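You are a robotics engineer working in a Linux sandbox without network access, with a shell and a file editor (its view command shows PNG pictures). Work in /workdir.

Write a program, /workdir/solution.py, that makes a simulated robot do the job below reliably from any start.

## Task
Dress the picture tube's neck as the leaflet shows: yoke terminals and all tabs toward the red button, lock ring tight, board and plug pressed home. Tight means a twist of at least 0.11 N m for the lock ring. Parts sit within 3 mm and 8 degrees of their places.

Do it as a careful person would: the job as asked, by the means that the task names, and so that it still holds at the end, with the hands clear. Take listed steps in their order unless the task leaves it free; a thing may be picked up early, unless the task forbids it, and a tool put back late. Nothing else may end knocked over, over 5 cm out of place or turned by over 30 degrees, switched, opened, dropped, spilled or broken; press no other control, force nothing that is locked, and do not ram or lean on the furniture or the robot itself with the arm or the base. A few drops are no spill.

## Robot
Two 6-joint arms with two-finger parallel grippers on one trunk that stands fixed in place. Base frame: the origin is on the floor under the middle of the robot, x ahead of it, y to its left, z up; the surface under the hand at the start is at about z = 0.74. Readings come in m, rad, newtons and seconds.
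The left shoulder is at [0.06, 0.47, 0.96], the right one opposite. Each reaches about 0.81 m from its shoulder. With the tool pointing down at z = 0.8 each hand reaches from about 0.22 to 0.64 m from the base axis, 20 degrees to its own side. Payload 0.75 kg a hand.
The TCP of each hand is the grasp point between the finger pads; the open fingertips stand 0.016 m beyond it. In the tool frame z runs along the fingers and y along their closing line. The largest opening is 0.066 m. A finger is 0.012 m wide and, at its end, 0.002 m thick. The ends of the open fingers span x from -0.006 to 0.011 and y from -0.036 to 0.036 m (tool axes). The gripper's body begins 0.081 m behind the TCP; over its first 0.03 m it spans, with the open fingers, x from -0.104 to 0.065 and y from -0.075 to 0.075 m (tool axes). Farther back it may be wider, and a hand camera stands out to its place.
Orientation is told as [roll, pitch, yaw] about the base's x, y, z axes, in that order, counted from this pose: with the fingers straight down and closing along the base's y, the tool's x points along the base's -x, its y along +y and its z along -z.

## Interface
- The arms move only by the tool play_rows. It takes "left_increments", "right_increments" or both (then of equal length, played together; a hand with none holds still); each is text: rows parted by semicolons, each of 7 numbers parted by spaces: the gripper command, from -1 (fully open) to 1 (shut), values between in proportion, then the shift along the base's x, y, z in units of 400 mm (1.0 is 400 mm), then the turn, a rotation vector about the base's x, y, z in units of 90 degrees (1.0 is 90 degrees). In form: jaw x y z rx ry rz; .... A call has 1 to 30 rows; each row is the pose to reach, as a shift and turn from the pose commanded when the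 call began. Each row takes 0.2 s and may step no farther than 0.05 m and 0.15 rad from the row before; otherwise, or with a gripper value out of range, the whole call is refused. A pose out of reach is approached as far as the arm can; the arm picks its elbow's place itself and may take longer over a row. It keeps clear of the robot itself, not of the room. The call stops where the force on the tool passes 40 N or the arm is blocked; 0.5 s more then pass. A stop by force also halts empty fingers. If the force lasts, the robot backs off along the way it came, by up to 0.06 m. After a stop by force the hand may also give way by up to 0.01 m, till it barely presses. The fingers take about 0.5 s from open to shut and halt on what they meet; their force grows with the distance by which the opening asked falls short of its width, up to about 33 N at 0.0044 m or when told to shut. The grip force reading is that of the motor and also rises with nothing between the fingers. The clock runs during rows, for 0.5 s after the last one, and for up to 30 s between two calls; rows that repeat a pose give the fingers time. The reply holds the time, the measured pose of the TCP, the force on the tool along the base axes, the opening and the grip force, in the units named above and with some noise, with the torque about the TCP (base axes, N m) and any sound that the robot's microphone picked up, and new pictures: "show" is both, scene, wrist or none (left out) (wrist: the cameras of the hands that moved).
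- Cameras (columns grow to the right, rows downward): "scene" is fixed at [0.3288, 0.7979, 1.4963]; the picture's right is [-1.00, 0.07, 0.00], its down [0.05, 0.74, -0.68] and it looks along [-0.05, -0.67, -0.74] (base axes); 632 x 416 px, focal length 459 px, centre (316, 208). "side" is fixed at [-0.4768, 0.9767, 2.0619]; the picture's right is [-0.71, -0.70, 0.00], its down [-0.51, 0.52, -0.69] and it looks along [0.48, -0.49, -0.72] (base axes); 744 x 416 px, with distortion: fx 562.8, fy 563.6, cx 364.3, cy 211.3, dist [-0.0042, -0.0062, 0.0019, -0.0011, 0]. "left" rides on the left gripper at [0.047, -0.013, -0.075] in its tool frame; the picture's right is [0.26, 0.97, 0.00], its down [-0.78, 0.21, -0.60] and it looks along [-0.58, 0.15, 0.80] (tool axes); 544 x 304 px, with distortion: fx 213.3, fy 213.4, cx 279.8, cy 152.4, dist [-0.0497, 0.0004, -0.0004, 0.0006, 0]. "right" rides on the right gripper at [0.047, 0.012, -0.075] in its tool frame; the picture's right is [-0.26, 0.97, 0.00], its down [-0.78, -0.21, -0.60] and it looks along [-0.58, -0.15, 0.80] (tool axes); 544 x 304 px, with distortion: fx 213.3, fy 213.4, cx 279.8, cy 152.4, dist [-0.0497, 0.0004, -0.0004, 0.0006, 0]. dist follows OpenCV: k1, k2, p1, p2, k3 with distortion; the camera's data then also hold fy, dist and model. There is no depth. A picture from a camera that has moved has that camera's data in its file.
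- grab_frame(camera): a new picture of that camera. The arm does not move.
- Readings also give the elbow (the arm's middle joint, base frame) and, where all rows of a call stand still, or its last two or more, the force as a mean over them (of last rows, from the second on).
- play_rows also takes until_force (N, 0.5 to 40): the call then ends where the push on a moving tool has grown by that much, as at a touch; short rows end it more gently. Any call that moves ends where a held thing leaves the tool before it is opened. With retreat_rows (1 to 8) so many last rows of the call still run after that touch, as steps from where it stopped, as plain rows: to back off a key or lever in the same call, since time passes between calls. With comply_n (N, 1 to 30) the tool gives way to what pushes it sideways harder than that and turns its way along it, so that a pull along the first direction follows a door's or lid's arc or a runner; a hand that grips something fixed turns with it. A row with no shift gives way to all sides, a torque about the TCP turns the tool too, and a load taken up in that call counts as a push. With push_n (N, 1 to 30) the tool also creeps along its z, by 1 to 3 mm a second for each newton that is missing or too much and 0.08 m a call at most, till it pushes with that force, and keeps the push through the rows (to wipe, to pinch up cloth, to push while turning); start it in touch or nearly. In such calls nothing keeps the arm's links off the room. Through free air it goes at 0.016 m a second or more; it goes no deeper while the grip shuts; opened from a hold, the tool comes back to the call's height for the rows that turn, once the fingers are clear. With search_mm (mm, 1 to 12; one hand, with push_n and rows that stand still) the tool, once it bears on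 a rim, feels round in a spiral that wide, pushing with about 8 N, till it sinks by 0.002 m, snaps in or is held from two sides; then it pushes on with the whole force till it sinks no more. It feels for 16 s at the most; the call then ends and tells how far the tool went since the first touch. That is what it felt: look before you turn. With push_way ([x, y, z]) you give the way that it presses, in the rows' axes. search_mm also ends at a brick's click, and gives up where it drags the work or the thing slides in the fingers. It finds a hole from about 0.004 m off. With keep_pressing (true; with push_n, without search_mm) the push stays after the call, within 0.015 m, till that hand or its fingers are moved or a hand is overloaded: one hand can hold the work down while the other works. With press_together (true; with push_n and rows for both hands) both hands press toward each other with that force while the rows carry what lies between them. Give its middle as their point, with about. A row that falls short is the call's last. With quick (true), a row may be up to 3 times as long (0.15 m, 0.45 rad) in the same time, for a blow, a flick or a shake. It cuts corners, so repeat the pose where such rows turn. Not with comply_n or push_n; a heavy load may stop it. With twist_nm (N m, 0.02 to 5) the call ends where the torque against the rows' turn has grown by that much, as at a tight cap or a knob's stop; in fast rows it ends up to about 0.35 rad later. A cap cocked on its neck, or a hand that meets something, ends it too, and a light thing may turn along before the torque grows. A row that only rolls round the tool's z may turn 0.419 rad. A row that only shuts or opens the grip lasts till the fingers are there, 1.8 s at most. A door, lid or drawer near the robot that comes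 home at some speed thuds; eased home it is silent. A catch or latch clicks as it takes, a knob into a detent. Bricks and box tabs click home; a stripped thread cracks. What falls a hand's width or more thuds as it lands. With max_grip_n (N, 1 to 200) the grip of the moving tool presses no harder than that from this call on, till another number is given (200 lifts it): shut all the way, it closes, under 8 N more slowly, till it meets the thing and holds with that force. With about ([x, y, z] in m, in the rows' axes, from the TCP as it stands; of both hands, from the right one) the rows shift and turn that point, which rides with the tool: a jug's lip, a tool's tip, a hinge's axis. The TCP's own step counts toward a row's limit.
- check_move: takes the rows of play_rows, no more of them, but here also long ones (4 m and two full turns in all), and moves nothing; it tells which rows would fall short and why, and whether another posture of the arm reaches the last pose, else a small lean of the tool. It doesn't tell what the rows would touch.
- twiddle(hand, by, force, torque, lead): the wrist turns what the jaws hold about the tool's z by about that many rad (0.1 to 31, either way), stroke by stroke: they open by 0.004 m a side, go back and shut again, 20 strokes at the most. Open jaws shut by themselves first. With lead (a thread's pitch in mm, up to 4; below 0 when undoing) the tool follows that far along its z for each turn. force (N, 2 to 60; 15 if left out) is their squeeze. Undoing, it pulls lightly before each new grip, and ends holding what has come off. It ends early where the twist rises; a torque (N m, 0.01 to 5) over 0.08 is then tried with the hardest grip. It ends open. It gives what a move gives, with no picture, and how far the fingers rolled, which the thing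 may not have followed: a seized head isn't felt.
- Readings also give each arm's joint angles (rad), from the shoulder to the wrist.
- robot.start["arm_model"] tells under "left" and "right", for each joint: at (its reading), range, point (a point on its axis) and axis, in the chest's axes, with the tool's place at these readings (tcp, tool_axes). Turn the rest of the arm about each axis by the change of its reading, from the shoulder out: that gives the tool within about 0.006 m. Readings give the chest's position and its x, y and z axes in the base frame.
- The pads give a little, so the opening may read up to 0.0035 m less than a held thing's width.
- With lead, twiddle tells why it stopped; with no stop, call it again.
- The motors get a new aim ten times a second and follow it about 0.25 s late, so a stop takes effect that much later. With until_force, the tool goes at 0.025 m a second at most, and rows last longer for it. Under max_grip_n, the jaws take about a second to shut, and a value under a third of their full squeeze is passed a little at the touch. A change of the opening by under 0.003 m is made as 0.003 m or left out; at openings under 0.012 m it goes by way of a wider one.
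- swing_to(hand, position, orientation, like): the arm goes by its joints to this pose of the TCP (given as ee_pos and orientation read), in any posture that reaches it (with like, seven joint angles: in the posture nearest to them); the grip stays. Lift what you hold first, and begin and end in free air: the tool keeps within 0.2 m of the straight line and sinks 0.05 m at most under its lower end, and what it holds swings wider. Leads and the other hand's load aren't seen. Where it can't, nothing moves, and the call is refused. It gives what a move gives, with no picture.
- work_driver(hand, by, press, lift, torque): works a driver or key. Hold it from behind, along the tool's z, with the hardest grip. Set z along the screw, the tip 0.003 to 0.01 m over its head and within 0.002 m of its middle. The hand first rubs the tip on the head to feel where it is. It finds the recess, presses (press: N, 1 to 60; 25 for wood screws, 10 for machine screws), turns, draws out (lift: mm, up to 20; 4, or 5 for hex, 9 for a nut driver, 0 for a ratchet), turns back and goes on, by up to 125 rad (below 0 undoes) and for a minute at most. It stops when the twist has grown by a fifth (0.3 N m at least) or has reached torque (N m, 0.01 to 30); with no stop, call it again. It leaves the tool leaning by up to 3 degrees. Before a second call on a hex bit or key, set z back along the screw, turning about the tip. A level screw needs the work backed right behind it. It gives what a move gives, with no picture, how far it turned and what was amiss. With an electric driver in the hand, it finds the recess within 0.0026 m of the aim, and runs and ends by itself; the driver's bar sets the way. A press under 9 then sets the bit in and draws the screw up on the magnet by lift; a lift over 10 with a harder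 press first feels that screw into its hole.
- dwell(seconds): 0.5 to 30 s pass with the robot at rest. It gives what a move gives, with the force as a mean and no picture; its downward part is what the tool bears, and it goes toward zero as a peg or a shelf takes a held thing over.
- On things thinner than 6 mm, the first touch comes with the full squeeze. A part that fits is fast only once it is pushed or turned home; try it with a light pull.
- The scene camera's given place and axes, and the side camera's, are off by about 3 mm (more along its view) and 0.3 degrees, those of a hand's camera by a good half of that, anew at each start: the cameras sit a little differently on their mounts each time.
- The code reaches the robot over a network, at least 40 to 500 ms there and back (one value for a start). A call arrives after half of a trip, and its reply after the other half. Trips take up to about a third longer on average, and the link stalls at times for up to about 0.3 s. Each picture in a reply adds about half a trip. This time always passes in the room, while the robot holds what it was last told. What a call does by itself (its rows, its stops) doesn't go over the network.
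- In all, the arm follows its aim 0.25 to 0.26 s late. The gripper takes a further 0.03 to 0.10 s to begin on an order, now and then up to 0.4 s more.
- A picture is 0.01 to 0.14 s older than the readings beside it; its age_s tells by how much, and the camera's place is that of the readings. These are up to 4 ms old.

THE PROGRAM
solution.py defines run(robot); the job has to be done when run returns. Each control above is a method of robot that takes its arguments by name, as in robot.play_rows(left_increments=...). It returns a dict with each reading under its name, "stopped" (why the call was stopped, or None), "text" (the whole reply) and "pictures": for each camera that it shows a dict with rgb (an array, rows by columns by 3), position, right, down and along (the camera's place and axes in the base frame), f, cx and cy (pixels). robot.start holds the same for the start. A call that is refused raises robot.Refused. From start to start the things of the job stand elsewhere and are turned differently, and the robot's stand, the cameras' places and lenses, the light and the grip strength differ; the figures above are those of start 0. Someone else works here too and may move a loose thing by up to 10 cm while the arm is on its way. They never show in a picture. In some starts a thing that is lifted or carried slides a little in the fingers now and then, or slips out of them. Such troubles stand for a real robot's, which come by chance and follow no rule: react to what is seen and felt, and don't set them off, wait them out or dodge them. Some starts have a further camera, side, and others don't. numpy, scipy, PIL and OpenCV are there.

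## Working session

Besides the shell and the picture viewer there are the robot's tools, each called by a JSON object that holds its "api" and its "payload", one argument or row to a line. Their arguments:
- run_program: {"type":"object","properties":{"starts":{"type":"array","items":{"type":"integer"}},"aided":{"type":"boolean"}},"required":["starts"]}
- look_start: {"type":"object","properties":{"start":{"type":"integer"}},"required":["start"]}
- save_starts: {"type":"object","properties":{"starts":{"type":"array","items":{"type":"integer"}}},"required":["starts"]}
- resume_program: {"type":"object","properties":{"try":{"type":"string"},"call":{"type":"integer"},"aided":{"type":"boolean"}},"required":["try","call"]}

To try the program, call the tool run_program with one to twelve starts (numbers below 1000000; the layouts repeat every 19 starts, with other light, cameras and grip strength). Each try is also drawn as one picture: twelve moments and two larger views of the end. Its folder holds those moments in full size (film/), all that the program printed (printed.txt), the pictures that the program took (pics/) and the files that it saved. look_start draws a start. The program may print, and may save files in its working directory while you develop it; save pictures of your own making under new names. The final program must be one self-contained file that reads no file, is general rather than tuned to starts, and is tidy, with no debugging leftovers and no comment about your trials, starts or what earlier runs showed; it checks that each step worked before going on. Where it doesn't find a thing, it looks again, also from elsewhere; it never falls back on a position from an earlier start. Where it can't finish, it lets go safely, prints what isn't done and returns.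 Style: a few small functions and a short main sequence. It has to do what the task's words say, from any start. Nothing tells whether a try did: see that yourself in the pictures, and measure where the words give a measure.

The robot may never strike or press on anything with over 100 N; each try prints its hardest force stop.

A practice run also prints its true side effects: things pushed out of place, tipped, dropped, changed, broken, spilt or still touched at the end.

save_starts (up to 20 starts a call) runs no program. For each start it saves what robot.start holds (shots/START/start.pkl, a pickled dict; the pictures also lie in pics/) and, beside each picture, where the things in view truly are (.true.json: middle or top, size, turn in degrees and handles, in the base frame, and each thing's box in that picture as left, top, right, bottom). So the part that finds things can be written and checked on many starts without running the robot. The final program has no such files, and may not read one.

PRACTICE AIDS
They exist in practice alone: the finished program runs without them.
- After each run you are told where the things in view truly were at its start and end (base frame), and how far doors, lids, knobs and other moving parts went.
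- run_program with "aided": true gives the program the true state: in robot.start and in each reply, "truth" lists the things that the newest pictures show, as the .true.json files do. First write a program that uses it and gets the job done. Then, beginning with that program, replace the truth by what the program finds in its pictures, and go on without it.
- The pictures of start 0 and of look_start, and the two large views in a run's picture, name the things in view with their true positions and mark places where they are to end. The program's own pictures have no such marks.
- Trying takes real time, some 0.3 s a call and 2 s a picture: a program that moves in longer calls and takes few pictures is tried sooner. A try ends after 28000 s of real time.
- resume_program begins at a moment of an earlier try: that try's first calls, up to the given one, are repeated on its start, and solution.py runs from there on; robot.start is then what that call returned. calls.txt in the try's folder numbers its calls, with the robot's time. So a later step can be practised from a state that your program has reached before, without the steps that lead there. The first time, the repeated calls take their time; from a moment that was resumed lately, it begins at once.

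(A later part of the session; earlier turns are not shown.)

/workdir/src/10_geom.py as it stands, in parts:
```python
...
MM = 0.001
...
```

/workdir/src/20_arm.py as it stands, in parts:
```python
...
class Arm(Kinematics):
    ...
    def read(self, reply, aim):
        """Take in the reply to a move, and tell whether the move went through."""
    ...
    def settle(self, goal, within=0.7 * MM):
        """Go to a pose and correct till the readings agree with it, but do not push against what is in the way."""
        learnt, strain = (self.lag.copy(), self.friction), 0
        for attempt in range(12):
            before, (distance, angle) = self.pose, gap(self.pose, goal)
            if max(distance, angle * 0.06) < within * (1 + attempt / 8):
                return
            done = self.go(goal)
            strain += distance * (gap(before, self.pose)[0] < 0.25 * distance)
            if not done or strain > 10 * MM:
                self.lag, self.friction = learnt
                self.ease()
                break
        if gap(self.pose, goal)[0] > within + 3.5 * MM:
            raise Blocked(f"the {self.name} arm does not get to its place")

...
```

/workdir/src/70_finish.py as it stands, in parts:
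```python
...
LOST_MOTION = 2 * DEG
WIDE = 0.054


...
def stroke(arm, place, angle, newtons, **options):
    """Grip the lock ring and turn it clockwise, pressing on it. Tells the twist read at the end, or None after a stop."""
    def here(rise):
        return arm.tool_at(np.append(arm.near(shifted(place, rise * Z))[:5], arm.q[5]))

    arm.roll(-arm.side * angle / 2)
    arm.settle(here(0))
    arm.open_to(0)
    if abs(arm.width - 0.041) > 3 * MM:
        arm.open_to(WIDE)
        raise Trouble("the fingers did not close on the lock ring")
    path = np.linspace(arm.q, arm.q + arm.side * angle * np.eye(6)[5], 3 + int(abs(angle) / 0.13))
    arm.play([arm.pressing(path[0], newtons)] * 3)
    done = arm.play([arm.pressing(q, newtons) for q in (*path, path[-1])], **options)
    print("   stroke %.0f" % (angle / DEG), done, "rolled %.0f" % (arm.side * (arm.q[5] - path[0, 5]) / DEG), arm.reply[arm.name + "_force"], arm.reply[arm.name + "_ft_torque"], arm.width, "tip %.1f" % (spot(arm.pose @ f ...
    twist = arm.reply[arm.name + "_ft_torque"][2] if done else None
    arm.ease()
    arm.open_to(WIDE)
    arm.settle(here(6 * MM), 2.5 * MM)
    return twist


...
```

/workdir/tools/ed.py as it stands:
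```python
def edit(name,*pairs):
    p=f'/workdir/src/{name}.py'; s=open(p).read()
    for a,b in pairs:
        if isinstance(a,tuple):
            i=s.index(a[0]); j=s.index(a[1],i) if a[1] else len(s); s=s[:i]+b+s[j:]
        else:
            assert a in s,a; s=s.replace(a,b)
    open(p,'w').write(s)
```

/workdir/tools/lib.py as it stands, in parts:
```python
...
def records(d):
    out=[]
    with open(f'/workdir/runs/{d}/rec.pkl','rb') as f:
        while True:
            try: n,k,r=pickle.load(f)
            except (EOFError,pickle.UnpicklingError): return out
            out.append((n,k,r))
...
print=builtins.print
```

```bash
cd /workdir; grep -h -B5 -A8 "did not close" runs/069_start271/log.txt | cut -c1-130; grep -h -B12 -A6 "not seen to sit\|cannot be set" runs/069_start27[01]/log.txt | cut -c1-140
```

```text
   stroke 166 True rolled 166 [-4.1, 6.9, 11.4] [-0.07, -0.25, 0.09] 0.0403 tip 898.5 [('defl', [0.373, 0.0, 0.867], -90.0, 0), ('
   stroke 166 True rolled 166 [-5.9, 7.7, 9.4] [-0.23, -0.24, 0.08] 0.0401 tip 899.1 [('defl', [0.373, 0.0, 0.867], -90.0, 0), ('l
   stroke 166 True rolled 166 [-5.9, 7.9, 8.1] [-0.32, -0.34, 0.09] 0.04 tip 898.8 [('defl', [0.373, 0.001, 0.867], -90.0, 0), ('l
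   stroke 166 True rolled 166 [-2.6, 5.3, 10.3] [-0.17, -0.33, 0.12] 0.0403 tip 897.4 [('defl', [0.373, 0.001, 0.867], -90.0, 0), 
   stroke 166 True rolled 166 [1.0, -2.5, 13.2] [-0.03, -0.14, 0.1] 0.0398 tip 896.5 [('defl', [0.373, 0.001, 0.867], -90.0, 0), (
Setback: the fingers did not close on the lock ring.
  [673] STOP play_rows stopped in row 19 (left hand): the torque grew by the amount asked; the commanded pose is now the measured 
   stroke 166 False rolled 115 [-9.7, 14.0, -0.2] [-0.09, -0.12, -0.06] 0.04 tip 897.9 [('defl', [0.373, 0.001, 0.867], -89.0, 0),
   stroke 7 True rolled 6 [-4.8, 6.4, 10.0] [-0.15, -0.14, 0.18] 0.0407 tip 898.6 [('defl', [0.373, 0.0, 0.867], -92.0, 0), ('lock
   stroke 7 True rolled 6 [-1.6, 0.9, 10.5] [-0.05, -0.05, 0.25] 0.0407 tip 897.9 [('defl', [0.372, 0.001, 0.867], -96.0, 0), ('lo
   stroke 7 True rolled 6 [-2.7, 3.9, 12.8] [-0.03, 0.03, 0.25] 0.0398 tip 899.4 [('defl', [0.372, 0.0, 0.867], -102.0, 0), ('lock
  [723] STOP play_rows stopped in row 3 (left hand): the torque grew by the amount asked; the commanded pose is now the measured o
   stroke 166 False rolled 2 [-6.8, 9.5, -1.0] [-0.12, -0.02, -0.04] 0.0403 tip 897.9 [('defl', [0.372, 0.001, 0.867], -102.0, 0),
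   stroke 7 True rolled 6 [1.9, -5.7, 18.6] [0.19, 0.05, 0.31] 0.0396 tip 897.7 [('defl', [0.372, 0.001, 0.867], -103.0, 0), ('loc
   grip [0.96] 1 0.96 [ 0.5   0.12 -0.35 -1.6   0.57 -0.12] 0.0433
   grip [0.91 0.91] 2 0.91 [ 0. -0. -0.  0. -0. -0.] 0.0433
   miss [ 0.27  0.36 -0.16  0.15 -0.04  0.09] shift [ 0.21 -0.26  0.22]
   miss [ 0.27 -0.36 -0.39  0.01 -0.14  0.29] shift [-0.01 -0.3   0.75]
   entered [ 0.1   0.92 -5.61  0.77 -0.33  0.4 ] share 0.73 tipped 0.8 [0.6, -0.3, -1.8]
   down [-0.49  0.87  2.17  0.21  0.39  0.14] 6.3 [-0.7, 0.3, -0.2]
   seated [-0.15 -0.13  0.49] tilt 1.3 spin 5.8 [0.87 0.95]
   seated [-0.12 -0.1  -0.06] tilt 1.4 spin 5.7 [0.87 0.95 0.9 ]
   seated [-0.17 -0.1  -0.06] tilt 1.0 spin 6.1 [0.87 0.95 0.9  0.91]
   seated [-0.18 -0.13 -0.04] tilt 0.8 spin 6.1 [0.87 0.95 0.9  0.91 0.89]
   seated [-0.22 -0.13 -0.07] tilt 0.8 spin 6.1 [0.87 0.95 0.9  0.91 0.89 0.91]
   seated [-0.21 -0.14 -0.06] tilt 0.8 spin 6.0 [0.87 0.95 0.9  0.91 0.89 0.91 0.93]
Setback: the blue ring is not seen to sit right.
   examined blue ring [376.82 200.15 877.33] slant 1 [np.float64(0.96), np.float64(0.89), np.float64(0.9)]
blue ring left cost 0.45 lean 8 True [ 0.67  0.28  1.77  0.1   1.05 -1.42] cpu 168 653.7
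   mark [ 0.04 -0.09 -0.24  0.28 -0.54  0.08] False 0.95
   mark [-0.01 -0.09 -0.16  0.59 -0.38  0.25] False 0.91
   width 0.0433 0.045 32.2 [ 0.91  0.16 -0.46  0.06  0.16  0.11]
   grip [0.85] 1 0.85 [ 0.23 -0.26 -1.15 -0.43  1.17 -0.03] 0.0433
--
   miss [ 0.93  0.15 -0.94  0.27  0.02  0.16] shift [ 0.5  -0.07  0.66]
   miss [ 0.92 -0.55 -1.14 -0.11 -0.17  0.13] shift [ 0.55 -0.34  1.42]
   entered [ 0.73  1.03 -6.    3.13  5.09 -0.59] share 0.82 tipped 5.8 [-0.8, 1.3, -1.4]
   down [-0.24  1.18  2.86  0.05 -0.02 -0.31] 6.3 [-1.5, 0.9, 0.0]
   seated [ 0.29 -0.79 -0.17] tilt 1.1 spin 2.1 [0.92 0.92]
== checkpoint 440 yellow ring cpu 188
yellow ring left cost 1.48 lean 16 True [ 1.27  1.09  0.77 -0.24  1.06  0.78] cpu 189 851.8
   mark [-0.07 -0.26 -0.44 -0.17 -0.14  0.02] True 0.81
   mark [-0.18 -0.22 -0.1   0.02  0.02 -0.04] True 0.87
   width 0.0437 0.045 32.7 [-0.9   0.08 -0.45  0.07 -0.12  0.  ]
   grip [0.9] 1 0.9 [-0.38 -0.24 -1.68  1.44  0.01 -0.36] 0.0437
   examined yellow ring [286.63 -35.16 755.62] slant 1 [np.float64(0.89), np.float64(0.86), np.float64(0.84)]
Setback: the yellow ring cannot be set down as it is held.
   examined yellow ring [286.37 -35.43 755.6 ] slant 1 [np.float64(0.86), np.float64(0.91), np.float64(0.86)]
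yellow ring left cost 0.11 lean 8 True [ 1.2   0.88  1.18 -0.15  0.96  0.7 ] cpu 224 938.8
   mark [ 0.02 -0.02 -0.17  0.21  0.32  0.01] True 0.92
   mark [-0.01 -0.07  0.27 -0.35 -0.13 -0.  ] True 0.93
   width 0.0433 0.045 33.0 [ 1.17 -0.5  -0.42  0.18  0.38 -0.34]
   grip [0.97] 1 0.97 [ 0.13 -0.25 -1.91  2.31  0.08 -0.82] 0.0433
--
   grip [0.85] 1 0.85 [ 0.2  -0.03 -1.07  0.68  1.33 -0.32] 0.0434
   grip [0.86 0.84] 2 0.84 [ 0.  0. -0. -0.  0. -0.] 0.0436
   miss [ 0.24  1.12 -0.05  0.31  0.02 -0.14] shift [ 0.22 -0.08 -0.21]
   miss [-0.08 -0.1   0.61  0.03  0.15 -0.02] shift [ 0.3  -0.17  0.04]
   entered [-1.17  0.43 -7.22 -0.2   0.88  0.13] share 0.76 tipped 0.9 [2.2, -4.1, -0.7]
   down [-0.67  1.64  2.54  0.46  0.31 -0.17] 6.7 [5.7, -10.0, 0.8]
   seated [-0.34  0.11  0.12] tilt 1.5 spin -4.8 [0.88 0.92]
   seated [-0.27  0.11 -0.35] tilt 0.9 spin -4.8 [0.88 0.92 0.8 ]
   seated [-0.13  0.23 -0.7 ] tilt 0.6 spin -4.7 [0.88 0.92 0.8  0.88]
   seated [-0.02  0.18 -0.87] tilt 0.7 spin -4.8 [0.88 0.92 0.8  0.88 0.74]
   seated [-0.06  0.2  -0.79] tilt 0.5 spin -4.6 [0.88 0.92 0.8  0.88 0.74 0.92]
   seated [-0.1   0.25 -0.71] tilt 0.4 spin -4.7 [0.88 0.92 0.8  0.88 0.74 0.92 0.84]
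Setback: the blue ring is not seen to sit right.
   examined blue ring [377.86   4.29 877.45] slant 1 [np.float64(0.93), np.float64(0.9), np.float64(0.89)]
blue ring left cost 0.49 lean 16 True [ 0.96  0.62  1.22  0.07  1.04 -0.16] cpu 159 737.5
   mark [ 0.15 -0.01 -0.8   1.27  0.03  0.31] False 0.92
   mark [ 0.13  0.01 -1.08  2.13  0.45  0.34] False 0.89
   width 0.0434 0.045 33.1 [ 0.73 -0.12  0.76  0.07  0.23 -0.23]
   grip [0.9] 1 0.9 [-0.94 -0.11  0.51  0.5   0.91 -0.96] 0.0434
```

```bash
cd /workdir; grep -h "^   stroke" runs/06[34569]_start*/log.txt | grep -o "0\.0[0-9]* tip [0-9.]*" | awk '{w[$1]++; t[int($3)]++} END {for (k in w) printf "%s:%d ", k, w[k]; print ""; for (k in t) printf "%s:%d ", k, t[k]}' | tr ' ' '\n' | sort | tr '\n' ' '; cd tools; python - <<'EOF'
from lib import *
R=records('069_start271')
for i in range(630,662):
    n,k,r=R[i]
    if not isinstance(r,str) and n!='grab_frame': print(i,n[:5],k.get('left_increments','')[:5],r['left_gripper_width'],r['left_ee_pos'],r['left_force'])
EOF
```

```text
 0.0394:5 0.0395:16 0.0396:80 0.0397:37 0.0398:50 0.0399:24 0.0401:7 0.0402:7 0.0403:31 0.0404:3 0.0405:17 0.0406:20 0.0407:54 0.0408:65 0.0409:21 0.0411:2 0.041:8 0.04:47 892:1 894:1 895:11 896:44 897:142 898:163 899:103 900:25 901:4 630 play_ -0.63 0.0544 [0.3723, 0.0013, 0.9185] [3.0, -3.9, 0.1]
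631 play_ 1.000 0.04 [0.3724, 0.0012, 0.9185] [9.6, -13.3, 3.8]
632 play_ 1.000 0.04 [0.3723, 0.0011, 0.9184] [-1.3, 1.0, 12.0]
633 play_ 1.000 0.0398 [0.3729, 0.0021, 0.917] [1.0, -2.5, 13.2]
634 play_ 1.000 0.0398 [0.3723, 0.0021, 0.9183] [-1.8, 1.6, -0.1]
635 play_ -0.63 0.0538 [0.3728, 0.0018, 0.9149] [7.9, -11.7, 1.6]
636 play_ -0.63 0.0538 [0.3726, 0.0013, 0.9238] [8.6, -11.7, 1.3]
637 play_ -0.63 0.0538 [0.3711, 0.002, 0.9246] [-3.6, 6.3, -3.9]
638 play_ -0.63 0.0538 [0.3705, 0.0018, 0.9193] [-6.7, 8.8, -3.2]
639 play_ -0.63 0.0538 [0.3719, 0.0017, 0.9179] [-6.1, 7.5, -3.1]
640 play_ -0.63 0.0538 [0.3739, -0.0002, 0.9207] [7.1, -10.0, 2.0]
641 play_ -0.63 0.0538 [0.372, 0.0021, 0.9153] [3.0, -3.9, -0.9]
642 play_ -0.63 0.0538 [0.373, 0.0003, 0.9203] [6.3, -10.7, 2.2]
643 play_ -0.63 0.0538 [0.3721, 0.002, 0.9209] [-2.5, 2.8, -1.3]
644 play_ -0.63 0.0538 [0.3731, 0.0003, 0.9207] [1.3, -2.0, 0.9]
645 play_ -0.63 0.0538 [0.3726, 0.0004, 0.9203] [2.1, -3.6, 0.1]
646 play_ -0.63 0.0538 [0.3733, 0.0012, 0.9175] [7.3, -9.0, 0.4]
647 play_ -0.63 0.0538 [0.3726, -0.0001, 0.9197] [5.0, -7.3, 1.8]
648 play_ -0.63 0.0538 [0.3721, 0.0026, 0.917] [0.2, 0.0, -0.9]
649 play_ -0.63 0.0538 [0.3725, 0.0014, 0.9233] [-8.0, 12.3, -2.4]
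650 play_ 1.000 0.029 [0.373, 0.0011, 0.924] [-5.7, 8.2, 0.9]
651 play_ -0.63 0.0538 [0.3729, 0.0012, 0.924] [-4.4, 7.8, -0.6]
652 play_ -0.63 0.0538 [0.3729, 0.0024, 0.9624] [6.8, -7.9, 1.4]
653 play_ -0.63 0.0538 [0.3731, 0.0021, 0.9599] [7.3, -11.4, 2.9]
654 swing  0.0538 [0.3702, 0.0078, 1.0437] [9.7, -13.7, 5.8]
655 swing  0.0538 [0.3718, 0.0025, 0.9696] [7.5, -10.9, 3.1]
657 play_ -0.63 0.0538 [0.3701, 0.0037, 0.9596] [-0.2, 0.5, -0.7]
658 play_ -0.63 0.0538 [0.3703, 0.0031, 0.9595] [-4.0, 6.2, -2.4]
659 play_ -0.63 0.0538 [0.3705, 0.003, 0.9604] [-3.7, 5.0, -2.6]
660 play_ -0.63 0.0538 [0.3713, 0.0017, 0.9601] [-1.8, 3.6, -1.0]
```

```bash
cd /workdir; cat > /tmp/e5.py <<'EOF'
exec(open('/workdir/tools/ed.py').read())
edit('20_arm',
('''        for attempt in range(12):
            before''','''        for attempt in range(14):
            before'''),
('''< within * (1 + attempt / 8):''','''< within + (attempt / 8) ** 2 * MM:'''))
edit('70_finish',
('''    if abs(arm.width - 0.041) > 3 * MM:''','''    if abs(arm.width - LOCK_RING_WIDTH) > 2 * MM:'''),
('''WIDE = 0.054
''','''LOCK_RING_WIDTH, WIDE = 40.2 * MM, 54 * MM
'''))
EOF
python /tmp/e5.py; grep -l "tip 892" runs/06[34569]_start*/log.txt; sed -n 45,200p src/10_geom.py; sed -n 1,135p src/15_shapes.py
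```

```text
runs/065_start260/log.txt

def wrap(angle, period=2 * np.pi):
    return (angle + period / 2) % period - period / 2


def ramp(value, zero, one):
    return np.clip((value - zero) / (one - zero), 0, 1)


def rot(vector):
    """Rotation matrix of a rotation vector."""
    vector = np.asarray(vector, float)
    angle = length(vector)[..., None, None] + 1e-12
    skew = (vector @ SKEW).reshape(*vector.shape, 3) / angle
    return np.eye(3) + np.sin(angle) * skew + (1 - np.cos(angle)) * skew @ skew


def turn(axis, angle):
    return rot(np.multiply.outer(angle, axis))


def frame(origin=(0, 0, 0), axes=np.eye(3)):
    pose = np.zeros(np.broadcast_shapes(np.shape(origin)[:-1], np.shape(axes)[:-2]) + (4, 4))
    pose[..., :3, :3], pose[..., :3, 3], pose[..., 3, 3] = axes, origin, 1
    return pose


def spot(pose):
    return pose[..., :3, 3]


def upright(origin, yaw=0.0):
    return frame(origin, turn(Z, yaw))


def apply(pose, points):
    return points @ np.swapaxes(pose[..., :3, :3], -1, -2) + spot(pose)[..., None, :]


def shifted(pose, shift):
    return frame(spot(pose) + shift, pose[..., :3, :3])


def nudge(change):
    """The pose given by six numbers: a shift and a rotation vector."""
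    return frame(change[..., :3], rot(change[..., 3:6]))


def offset(a, b):
    """The six numbers that lead from pose a to pose b, in a's axes."""
    step = inverse(a) @ b
    turned = Rotation.from_matrix(step[..., :3, :3].reshape(-1, 3, 3)).as_rotvec()
    return np.concatenate([spot(step), turned.reshape(spot(step).shape)], -1)


def gap(a, b):
    """Distance and angle between two poses."""
    step = offset(a, b)
    return length(step[..., :3]), length(step[..., 3:])


def heading(pose):
    return np.arctan2(pose[..., 1, 0], pose[..., 0, 0])


def angle_between(a, b):
    return np.arccos(np.clip((a * b).sum(-1), -1, 1))


def slant(pose):
    """Angle between a pose's z axis and the vertical."""
    return angle_between(pose[..., :3, 2], Z)


def hand_axes(yaw, lean=0.0):
    """Tool axes with the fingers down, then leant so that they point along the yaw."""
    return turn(Z, yaw) @ turn(Y, np.pi - lean)


def linearise(function, count):
    """Value and derivatives at zero of a function of count numbers."""
    values = function(np.eye(count + 1, count, -1) * 1e-5)
    return values[0], np.moveaxis(values[1:] - values[0], 0, -1) / 1e-5


# ---------------------------------------------------------------- shapes (sizes in millimetres)

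class Pipe:
    """An upright cylinder, hollow if it has a bore. Edges are measured only where their rounding is given."""

    def __init__(self, colour, radius, bore, heights, rounding=None):
        self.colour, self.rounding = colour, rounding
        self.radius, self.bore = radius * MM, bore * MM
        self.low, self.high = np.array(heights) * MM
        self.points = np.concatenate([self.circle(self.radius, z, 6 * MM)
                                      for z in np.linspace(self.low, self.high, 2 + int((self.high - self.low) / 0.015))])

    @staticmethod
    def circle(radius, z, spacing):
        angles = np.linspace(0, 2 * np.pi, int(2 * np.pi * radius / spacing) + 4, endpoint=False)
        return np.column_stack([radius * np.cos(angles), radius * np.sin(angles), np.full(len(angles), z)])

    @staticmethod
    def within(radius, origin, rays):
        a, b = np.square(rays[:, :2]).sum(1) + 1e-12, rays[:, :2] @ origin[:2]
        square = b * b - a * (origin[:2] @ origin[:2] - radius ** 2)
        root = np.where(square > 0, np.sqrt(abs(square)), -np.inf)
        return (-b - root) / a, (-b + root) / a

    def hit(self, origin, rays):
        """How far along each ray the solid begins."""
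        ends = np.array([[self.low - origin[2]], [self.high - origin[2]]]) / (rays[:, 2] + 1e-12)
        enter, leave = self.within(self.radius, origin, rays)
        near, far = np.maximum(ends.min(0), enter), np.minimum(ends.max(0), leave)
        if self.bore:
            enter, leave = self.within(self.bore, origin, rays)
            near = np.where((enter < near) & (near < leave), leave, near)
        return np.where((0 < near) & (near < far), near, np.inf)

    def distance(self, points):
        r = length(points[:, :2])
        across = np.maximum(r - self.radius, self.bore - r if self.bore else -1)
        along = np.maximum(self.low - points[:, 2], points[:, 2] - self.high)
        return np.where((across > 0) & (along > 0), np.hypot(across, along), np.maximum(across, along))

    def edges(self, eye, spacing):
        """Points on the rims and on the outline as seen from eye, each with the edge's direction."""
        for radius, z in itertools.product({self.radius, self.bore} - {0}, (self.low, self.high)):
            points = self.circle(radius, z, spacing)
            yield points, unit(np.cross(Z, points))
        if length(eye[:2]) > self.radius:
            heights = np.arange(self.low + spacing, self.high - spacing, spacing)
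            for side in (-1, 1):
                angle = np.arctan2(eye[1], eye[0]) + side * np.arccos(self.radius / length(eye[:2]))
                yield turn(Z, angle)[:, 0] * self.radius + np.outer(heights, Z), np.tile(Z, (len(heights), 1))


class Block:
    """A box, or a tapered one if its far end has other sides."""

    def __init__(self, colour, xs, ys, heights, rounding=None, far=None, spacing=12):
        self.colour, self.rounding = colour, rounding
        self.low, self.high = np.array(sorted(heights)) * MM
        ends = zip(((xs, ys), far or (xs, ys)), heights)
        self.corners = np.array([[[(x, y, z) for y in end[1]] for x in end[0]] for end, z in ends]) * MM
        self.planes = np.unique(ConvexHull(self.corners.reshape(-1, 3)).equations.round(9), axis=0)
        points = self.corners
        for axis in range(3):
            count = min(2 + int(length(np.diff(self.corners, axis=axis)).max() / MM / spacing), 12)
            points = np.linspace(points.take(0, axis), points.take(1, axis), count, axis=axis)
        points = points.reshape(-1, 3)
        self.points = points[self.distance(points) > -0.1 * MM]

    def hit(self, origin, rays):
        """How far along each ray the solid begins."""
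        rate = self.planes[:, :3] @ rays.T + 1e-12
        crossing = -(self.planes @ np.append(origin, 1))[:, None] / rate
        near, far = np.where(rate < 0, crossing, 0).max(0), np.where(rate > 0, crossing, np.inf).min(0)
        return np.where((0 < near) & (near < far), near, np.inf)

    def distance(self, points):
        return (self.planes[:, :3] @ points.T + self.planes[:, 3:]).max(0)

    def edges(self, eye, spacing):
        """Points on the edges, each with the edge's direction."""
        for axis in range(3):
            for a, b in zip(*(self.corners.take(end, axis).reshape(4, 3) for end in (0, 1))):
                points = np.linspace(a, b, 2 + int(length(b - a) / spacing))[1:-1]
                yield points, np.tile(unit(b - a), (len(points), 1))


class Shape:
    """Solids that belong together. The origin is under the middle; tabs and terminals point along x."""

    def __init__(self, *solids, period=2 * np.pi, level=None):
        self.solids, self.period = solids, period
        self.points = np.concatenate([solid.points for solid in solids])
        self.height = self.points[:, 2].max()
        self.level = self.height if level is None else level * MM
        self.size = length(self.points).max()
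        self.radius = length(self.points[:, :2]).max()
        self.colours = sorted({solid.colour for solid in solids} - {"any", "shade"})

    def distance(self, pose, points):
        local = apply(inverse(pose), points)
        return np.min([solid.distance(local) for solid in self.solids], axis=0)


def cast(rays, placed):
    """Depth and colour of what rays from the origin meet first among (shape, pose) pairs."""
    depth, colour = np.full(len(rays), np.inf), np.full(len(rays), "any", "U8")
    for shape, pose in placed:
        origin, local = spot(inverse(pose)), rays @ pose[:3, :3]
        for solid in shape.solids:
            hit = solid.hit(origin, local)
            nearer = hit < depth
            depth[nearer], colour[nearer] = hit[nearer], solid.colour
    return depth, colour


def bottom(shape, pose):
    """The height of a shape's lowest point."""
    return (pose[..., 2, :3] @ shape.points.T).min(-1) + pose[..., 2, 3]


def plus_minus(*halves):
    return [(-half, half) for half in halves]


def magnet(colour):
    return Shape(Pipe(colour, 23, 15.3, (0, 4), 1.6), Block(colour, (21, 33), (-5, 5), (0.5, 3.1), 1.2))


@functools.cache
def finger_pair(opening, margin):
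    inner = opening / 2 - margin
    return Shape(*(Block("any", (-2 - margin, 8 + margin), (side * inner, side * (inner + 2 + 2 * margin)),
                         (16 + margin, -56), far=((-33 - margin, 34 + margin), (side * (inner + 5), side * (inner + 29))),
                         spacing=7) for side in (-1, 1)))
```

```bash
cd /workdir; cat tools/final.sh; wc -l src/*; sed -n 1,30p src/10_geom*
```

```text
#!/bin/bash
# the final program: src without the dev lines
cd /workdir; cat src/*.py | grep -v '  # dev$' > ${1:-solution.py}; python3 -m py_compile ${1:-solution.py} && wc -l ${1:-solution.py}
   128 src/10_geom.py
   188 src/15_shapes.py
   256 src/20_arm.py
   241 src/30_vision.py
   107 src/40_map.py
   240 src/50_bench.py
   243 src/55_ways.py
   395 src/60_hold.py
   216 src/65_seat.py
   221 src/70_finish.py
  2235 total
import contextlib
import functools
import itertools
from dataclasses import dataclass, field, replace

import cv2
import numpy as np
from scipy import ndimage
from scipy.spatial import ConvexHull
from scipy.spatial.transform import Rotation

MM = 0.001
DEG = np.pi / 180
X, Y, Z = np.eye(3)
SKEW = np.array([np.cross(np.eye(3), axis).ravel() for axis in (X, Y, Z)])
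inverse = np.linalg.inv


class Trouble(Exception):
    """A step did not work out."""


class Lost(Exception):
    """A thing is not to be found, so the job cannot go on."""


class Blocked(Trouble):
    """An arm cannot make a move."""
```

```bash
cd /workdir; cat src/30_vision*
```

```text
# ---------------------------------------------------------------- seeing

# Colours are told by the logarithms of red / green, of green / blue and of the brightness.
# Hues: angle, its spread, least strength. Greys: least and most brightness, least red / green, most strength.
HUES = {"red": (8, 20, 0.6), "orange": (54, 14, 0.8), "yellow": (84, 13, 0.8), "green": (135, 20, 0.3),
        "blue": (-132, 25, 0.42), "wood": (66, 20, 0.4), "brass": (70, 20, 0.33), "copper": (38, 20, 0.3),
        "felt": (115, 30, 0.25)}
GREYS = {"black": (0, 4.25, -0.1, 0.15), "dark": (0, 4.0, -1, 0.3), "slate": (3.4, 4.45, -0.09, 0.15),
         "grey": (3.9, 5.15, -0.09, 0.15), "glass": (4.35, 6, -0.13, 0.17), "cream": (4.4, 6, -0.07, 0.26),
         "white": (4.4, 6, -0.1, 0.2), "pale": (4, 6, -0.09, 0.17), "shade": (0, 4.15, -1, 0.45)}
ALIKE = ["grey", "glass", "cream", "white", "pale"]  # an edge between two of these need not show
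DUSKY = ["black", "slate"]  # between these it shows only at times
MAT_COLOUR = np.array([96, 102, 98])
EDGE_NOISE = 0.6


def tones(rgb):
    red, green, blue = np.moveaxis(np.log(rgb + 6), -1, 0)
    return red - green - 0.12, green - blue - 0.12, (red + green + blue) / 3


def likeness(rgb, colour):
    """How well colours match a named one, from 0 to 1."""
    a, b, light = tones(rgb)
    if colour in HUES:
        hue, spread, least = HUES[colour]
        off = abs(wrap(np.arctan2(b, a) - hue * DEG)) / DEG
        return ramp(off, spread * 1.4, spread * 0.7) * ramp(np.hypot(a, b), least * 0.75, least * 1.15)
    if colour in GREYS:
        low, high, warm, most = GREYS[colour]
        bright = ramp(light, 4.3, 5.25) if colour == "white" else ramp(np.minimum(light - low, high - light), -0.15, 0.15)
        return bright * ramp(a, warm - 0.035, warm + 0.035) * ramp(np.hypot(a, b), most + 0.05, most - 0.05)
    return 0 * light


def balanced(rgb, samples):
    """A picture scaled so that the job board has its usual colour. samples: the board's pixels in this camera so far."""
    pixels = rgb[::9, ::9].reshape(-1, 3)
    a, b, light = tones(pixels)
    samples.append(pixels[(abs(a + 0.21) < 0.11) & (abs(b + 0.11) < 0.12) & (abs(light - 4.65) < 0.45)])
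    pixels = np.concatenate(samples[:12])
    return rgb * (MAT_COLOUR / np.median(pixels, 0)).astype(np.float32) if len(pixels) > 50 else rgb


class View:
    """A picture with its lens. Points and poses given to it are in the camera's frame."""

    def __init__(self, picture, arm=None):
        self.arm, self.q = arm, arm and arm.q
        self.pose = arm.camera_at(self.q) if arm else camera_pose(picture)
        self.focal = np.array([picture["f"], picture.get("fy", picture["f"])])
        self.centre = np.array([picture["cx"], picture["cy"]])
        self.lens = picture.get("dist", np.zeros(5))
        rgb = balanced(cv2.GaussianBlur(picture["rgb"].astype(np.float32), (0, 0), 0.7), arm.tints if arm else [])
        self.image = np.dstack([rgb, np.ones(rgb.shape[:2], np.float32)])

    def hide(self, placed):
        """Mark the part of the picture that these (shape, pose) pairs cover as unseen."""
        rows, columns = self.image.shape[:2]
        flat = (np.stack(np.meshgrid(np.arange(1, columns, 3), np.arange(1, rows, 3)), -1) - self.centre) / self.focal
        straight = flat
        for _ in range(3):
            straight = flat / (1 + self.lens[0] * np.square(straight).sum(-1, keepdims=True))
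        rays = np.dstack([straight, np.ones(flat.shape[:2])])
        free = np.isinf(cast(rays.reshape(-1, 3), placed)[0]).reshape(flat.shape[:2])
        self.image[..., 3] *= cv2.resize(free.astype(np.float32), (columns, rows))

    def project(self, points):
        flat = points[..., :2] / np.maximum(points[..., 2:], MM)
        k1, k2, p1, p2, k3 = self.lens
        r = np.minimum(np.square(flat).sum(-1, keepdims=True), 4)
        scale = 1 + r * (k1 + r * (k2 + r * k3)) + 2 * (flat @ [p2, p1])[..., None]
        return (flat * scale + r * [p2, p1]) * self.focal + self.centre

    def sample(self, pixels):
        """Colours at a grid of pixels, and whether they are seen."""
        values = cv2.remap(self.image, np.clip(pixels, -9, 9999).astype(np.float32), None, cv2.INTER_LINEAR)
        return values[..., :3], values[..., 3] > 0.9


def match(view, shape, guesses, plane, reach):
    """Slide each guess over a plane, up to reach either way: its best score by colours, and its pose there."""
    points = apply(guesses[::3], shape.points).reshape(-1, 3)
    shadow = points * (spot(plane) @ plane[:3, 2] / (points @ plane[:3, 2]))[:, None]
    half = min(abs(apply(inverse(plane), shadow)).max(), 1.6 * shape.size) + 6 * MM
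    cells = 18 if reach > half / 2 else 30
    step, rim, side = half / cells, int(reach / half * cells) + 1, 2 * cells + 1
    ticks = np.arange(-cells - rim, cells + rim + 1) * step
    grid = np.stack(np.meshgrid(ticks, ticks, indexing="ij"), -1) @ plane[:3, :2].T + spot(plane)
    rgb, seen = view.sample(view.project(grid))
    likes = {colour: likeness(rgb, colour) * seen for colour in shape.colours}
    if max(like.sum() for like in likes.values()) < 0.03 * side ** 2:
        return np.zeros(len(guesses)), guesses
    rays = grid[rim:-rim, rim:-rim].reshape(-1, 3)
    colours = np.array([cast(rays, [(shape, guess)])[1] for guess in guesses]).reshape(-1, side, side)
    scores, weights = 0.0, 1e-6
    for colour, like in likes.items():
        inside = colours == colour
        around = ndimage.maximum_filter(inside, (1, *[1 + 2 * (cells // 9)] * 2)) & ~inside
        within, beside = np.split(mean_under(like, seen, np.concatenate([inside, around])), 2, axis=1)
        weight = np.sqrt(inside.sum((1, 2)))
        scores, weights = scores + weight * (within - beside), weights + weight.mean()
    places = np.column_stack(np.divmod(scores.argmax(0), 2 * rim + 1))
    return scores.max(0) / weights, shifted(guesses, (places - rim) * step @ plane[:3, :2].T)


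def mean_under(values, seen, masks):
    """Mean of the seen values under each mask, for every place of the mask."""
    masks = masks.astype(np.float32)
    total, count = (np.array([cv2.matchTemplate(image.astype(np.float32), mask, cv2.TM_CCORR).ravel() for mask in masks]).T
                    for image in (values, seen))
    return total / np.maximum(count, 0.7 * masks.sum((1, 2)) + 1e-6)


def expected_edges(view, shape, pose, others):
    """Points of a shape where the colour should change. With each: whether it is on a lower rim, whether on a
    round solid, its pixel, the edge's normal there, and the colours before and after."""
    eye = spot(inverse(pose))
    rows = []
    for solid in (solid for solid in shape.solids if solid.rounding is not None):
        for points, along in solid.edges(eye, max(2.5 * length(eye - shape.level * Z) / view.focal[0], MM)):
            across = unit(np.cross(points - eye, along))
            square = np.where(along[:, 2] > 0.5, abs(across).sum(1) if isinstance(solid, Block) else 1,
                              abs(across[:, 2]) + length(across[:, :2]))
            rows.append(np.column_stack([points, along, across, solid.rounding * MM * (square - 1),
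                                         points[:, 2] < solid.low + 1e-6, np.full(len(points), isinstance(solid, Pipe))]))
    points, along, across, cut, lower, circular = np.hsplit(np.concatenate(rows), [3, 6, 9, 10, 11])
    reach = length(points - eye)
    (deep_a, a), (deep_b, b) = (cast(apply(pose, points + sign * across * reach[:, None] / view.focal[0]),
                                     [(shape, pose), *others]) for sign in (-0.4, 0.4))
    points = points + across * cut * np.clip(30 * (np.minimum(deep_a, 2) - np.minimum(deep_b, 2)), -1, 1)[:, None]
    pixels, ahead, aside = (view.project(apply(pose, points + 0.1 * MM * way)) for way in (0, along, across))
    normals = unit(ahead - pixels)[:, ::-1] * [-1, 1]
    normals *= np.sign(((aside - pixels) * normals).sum(1))[:, None]
    keep = (a != b) & (np.maximum(deep_a, deep_b) > 1 - MM / reach)
    keep &= view.sample(pixels[:, None] + normals[:, None] * np.array([[-3], [3]]))[1].all(1)
    return [values[keep] for values in (points, lower, circular, pixels, normals, a, b)]


def find_edges(view, pixels, normals, before, after, width):
    """How far along each normal the one colour turns into the other, and whether it does."""
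    ticks = np.arange(-width - 3, width + 3.1, 0.5)
    rgb, seen = view.sample(pixels[:, None] + normals[:, None] * ticks[:, None])
    profile = np.zeros(seen.shape)
    for colour in {*before, *after}:
        profile += likeness(rgb, colour) * (1.0 * (before == colour) - (after == colour))[:, None]
    total, middle = np.cumsum(profile, 1), np.arange(6, len(ticks) - 6)
    first, second = (total[:, middle - 1] - total[:, middle - 6]) / 5, (total[:, middle + 5] - total[:, middle]) / 5
    contrast = length(np.log(rgb[:, middle - 3] + 6) - np.log(rgb[:, middle + 3] + 6))
    grey = np.isin([before, after], ["grey", "pale"]).any(0)[:, None] * np.maximum(first, -second)
    steps = first - second + 0.3 * (1 + grey) * ramp(contrast, 0.1, 0.7) - 0.15 * abs(ticks[middle]) / width
    steps *= seen[:, middle - 4] & seen[:, middle + 4]
    rough = ticks[middle[steps.argmax(1)]]
    fine = rough
    for _ in range(2):
        rgb = view.sample(pixels[:, None] + normals[:, None] * (fine[:, None] + np.arange(-2.5, 2.6, 0.5))[..., None])[0]
        change = rgb[:, :1] - rgb[:, -1:]
        share = np.clip(((rgb - rgb[:, -1:]) * change).sum(2) / (np.square(change).sum(2) + 1e-6), 0, 1)
        fine = fine - 2.5 + (share[:, 1:] + share[:, :-1]).sum(1) / 4
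    return fine, (steps.max(1) > 0.35) & (abs(fine - rough) < 1.8) & (length(change[:, 0]) > 9)


@dataclass
class Sighting:
    """A pose in a camera's frame. For a nudge of it, base + slope @ nudge is the misfit to the picture."""
    arm: "Arm"
    q: np.ndarray
    pose: np.ndarray
    base: np.ndarray
    slope: np.ndarray
    count: int  # edge points that the picture bears out
    share: float  # the same as a share of those that should show

    def misfit(self, view, pose):
        """The misfit for a pose in the base frame."""
        return self.base + offset(view.pose @ self.pose, pose) @ self.slope.T


def fit(view, shape, guess, spread, pivot, others=(), widths=(5, 3, 2)):
    """Fit a shape's edges to the picture. spread: how far off the guess may be, in the pivot's frame on the shape."""
    state, spread = np.zeros(8), np.append(spread, [0.3, 0.6])

    def placed(change):
        return guess @ pivot @ nudge(change) @ inverse(pivot)

    def misfit(poses, extras):
        """Edges look a little swollen, and dark lower rims a little high: two extra unknowns."""
        local = np.where(circular, points @ turn(Z, heading(inverse(pose) @ poses)), points)
        model = view.project(apply(poses, local + lower * MM * Z * (0.5 + extras[:, 1, None, None])))
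        return ((model - pixels) * normals).sum(-1) + extras[:, :1] * outward

    for width in widths:
        pose = placed(state)
        points, lower, circular, pixels, normals, before, after = expected_edges(view, shape, pose, others)
        if len(points) < 12:
            return None
        shift, found = find_edges(view, pixels, normals, before, after, width)
        if found.sum() < 10:
            return None
        due = np.maximum(found, 1 - np.isin([before, after], ALIKE).all(0) - np.isin([before, after], DUSKY).all(0) / 2).sum()
        outward = (1.0 * np.isin(before, shape.colours) - np.isin(after, shape.colours))[found]
        pixels = pixels + normals * shift[:, None]
        points, lower, circular, pixels, normals = (v[found] for v in (points, lower, circular, pixels, normals))
        for scale in (width / 2, width / 3, width / 5):
            errors, slopes = linearise(lambda step: misfit(placed(state + step), (state + step)[:, 6:]), 8)
            weights = 1 / np.hypot(1, errors / scale) / EDGE_NOISE
            state -= np.linalg.lstsq(np.vstack([slopes * weights[:, None], np.diag(1 / spread)]),
                                     np.append(errors * weights, state / spread), rcond=None)[0]
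    best = placed(state)
    errors, slopes = linearise(lambda step: misfit(best @ nudge(step[:, 2:]), state[6:] + step[:, :2]), 8)
    prior = np.column_stack([np.eye(2, 8), state[6:]]) / spread[6:, None]
    root = np.linalg.qr(np.vstack([np.column_stack([slopes, errors]) * weights[:, None], prior]), "r")[2:8, 2:]
    count = (abs(errors) < 0.9).sum()
    return Sighting(view.arm, view.q, best, *blurred(root, best, points.mean(0), 0.008 if circular.any() else 0.025),
                    count, count / due)


def blurred(root, pose, middle, scale):
    """Base and slope of a fit, weakened by what the camera's pose and the shape's scale round its middle may be off."""
    ray = middle - spot(inverse(pose))
    doubt = np.diag([(0.15 * MM + 0.001 * length(ray)) ** 2] * 3 + [(0.8 * DEG) ** 2] * 3)
    doubt[:3, :3] += np.outer(ray, ray) * scale ** 2
    slope = np.hstack([root[:, :3], root[:, 3:6] + root[:, :3] @ (middle @ SKEW).reshape(3, 3)])
    root = np.linalg.solve(np.linalg.cholesky(np.eye(6) + slope @ doubt @ slope.T), root)
    return root[:, 6], root[:, :6]


def pads_seen(view, pose):
    """How much lighter than its surroundings the board is where its solder pads would be. They tell its ends apart."""
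    points = SOLDER_PADS[:, None] + 3 * MM * np.array([0 * X, X, Y, -X, -Y])
    rgb, seen = view.sample(view.project(apply(inverse(view.pose) @ pose, points)))
    return np.mean(tones(rgb)[2] @ [1, -0.25, -0.25, -0.25, -0.25] * seen.all(1))


def share_seen(view, shape, pose, others):
    """How much of a shape, posed in the base frame, is near enough, in the picture and not behind other things."""
    points = apply(inverse(view.pose) @ pose, shape.points[::1 + len(shape.points) // 60])
    if view.arm and length(points).min() > 0.38:
        return 0.0
    return np.mean(view.sample(view.project(points)[None])[1][0] & (cast(points, others)[0] > 0.97))
```

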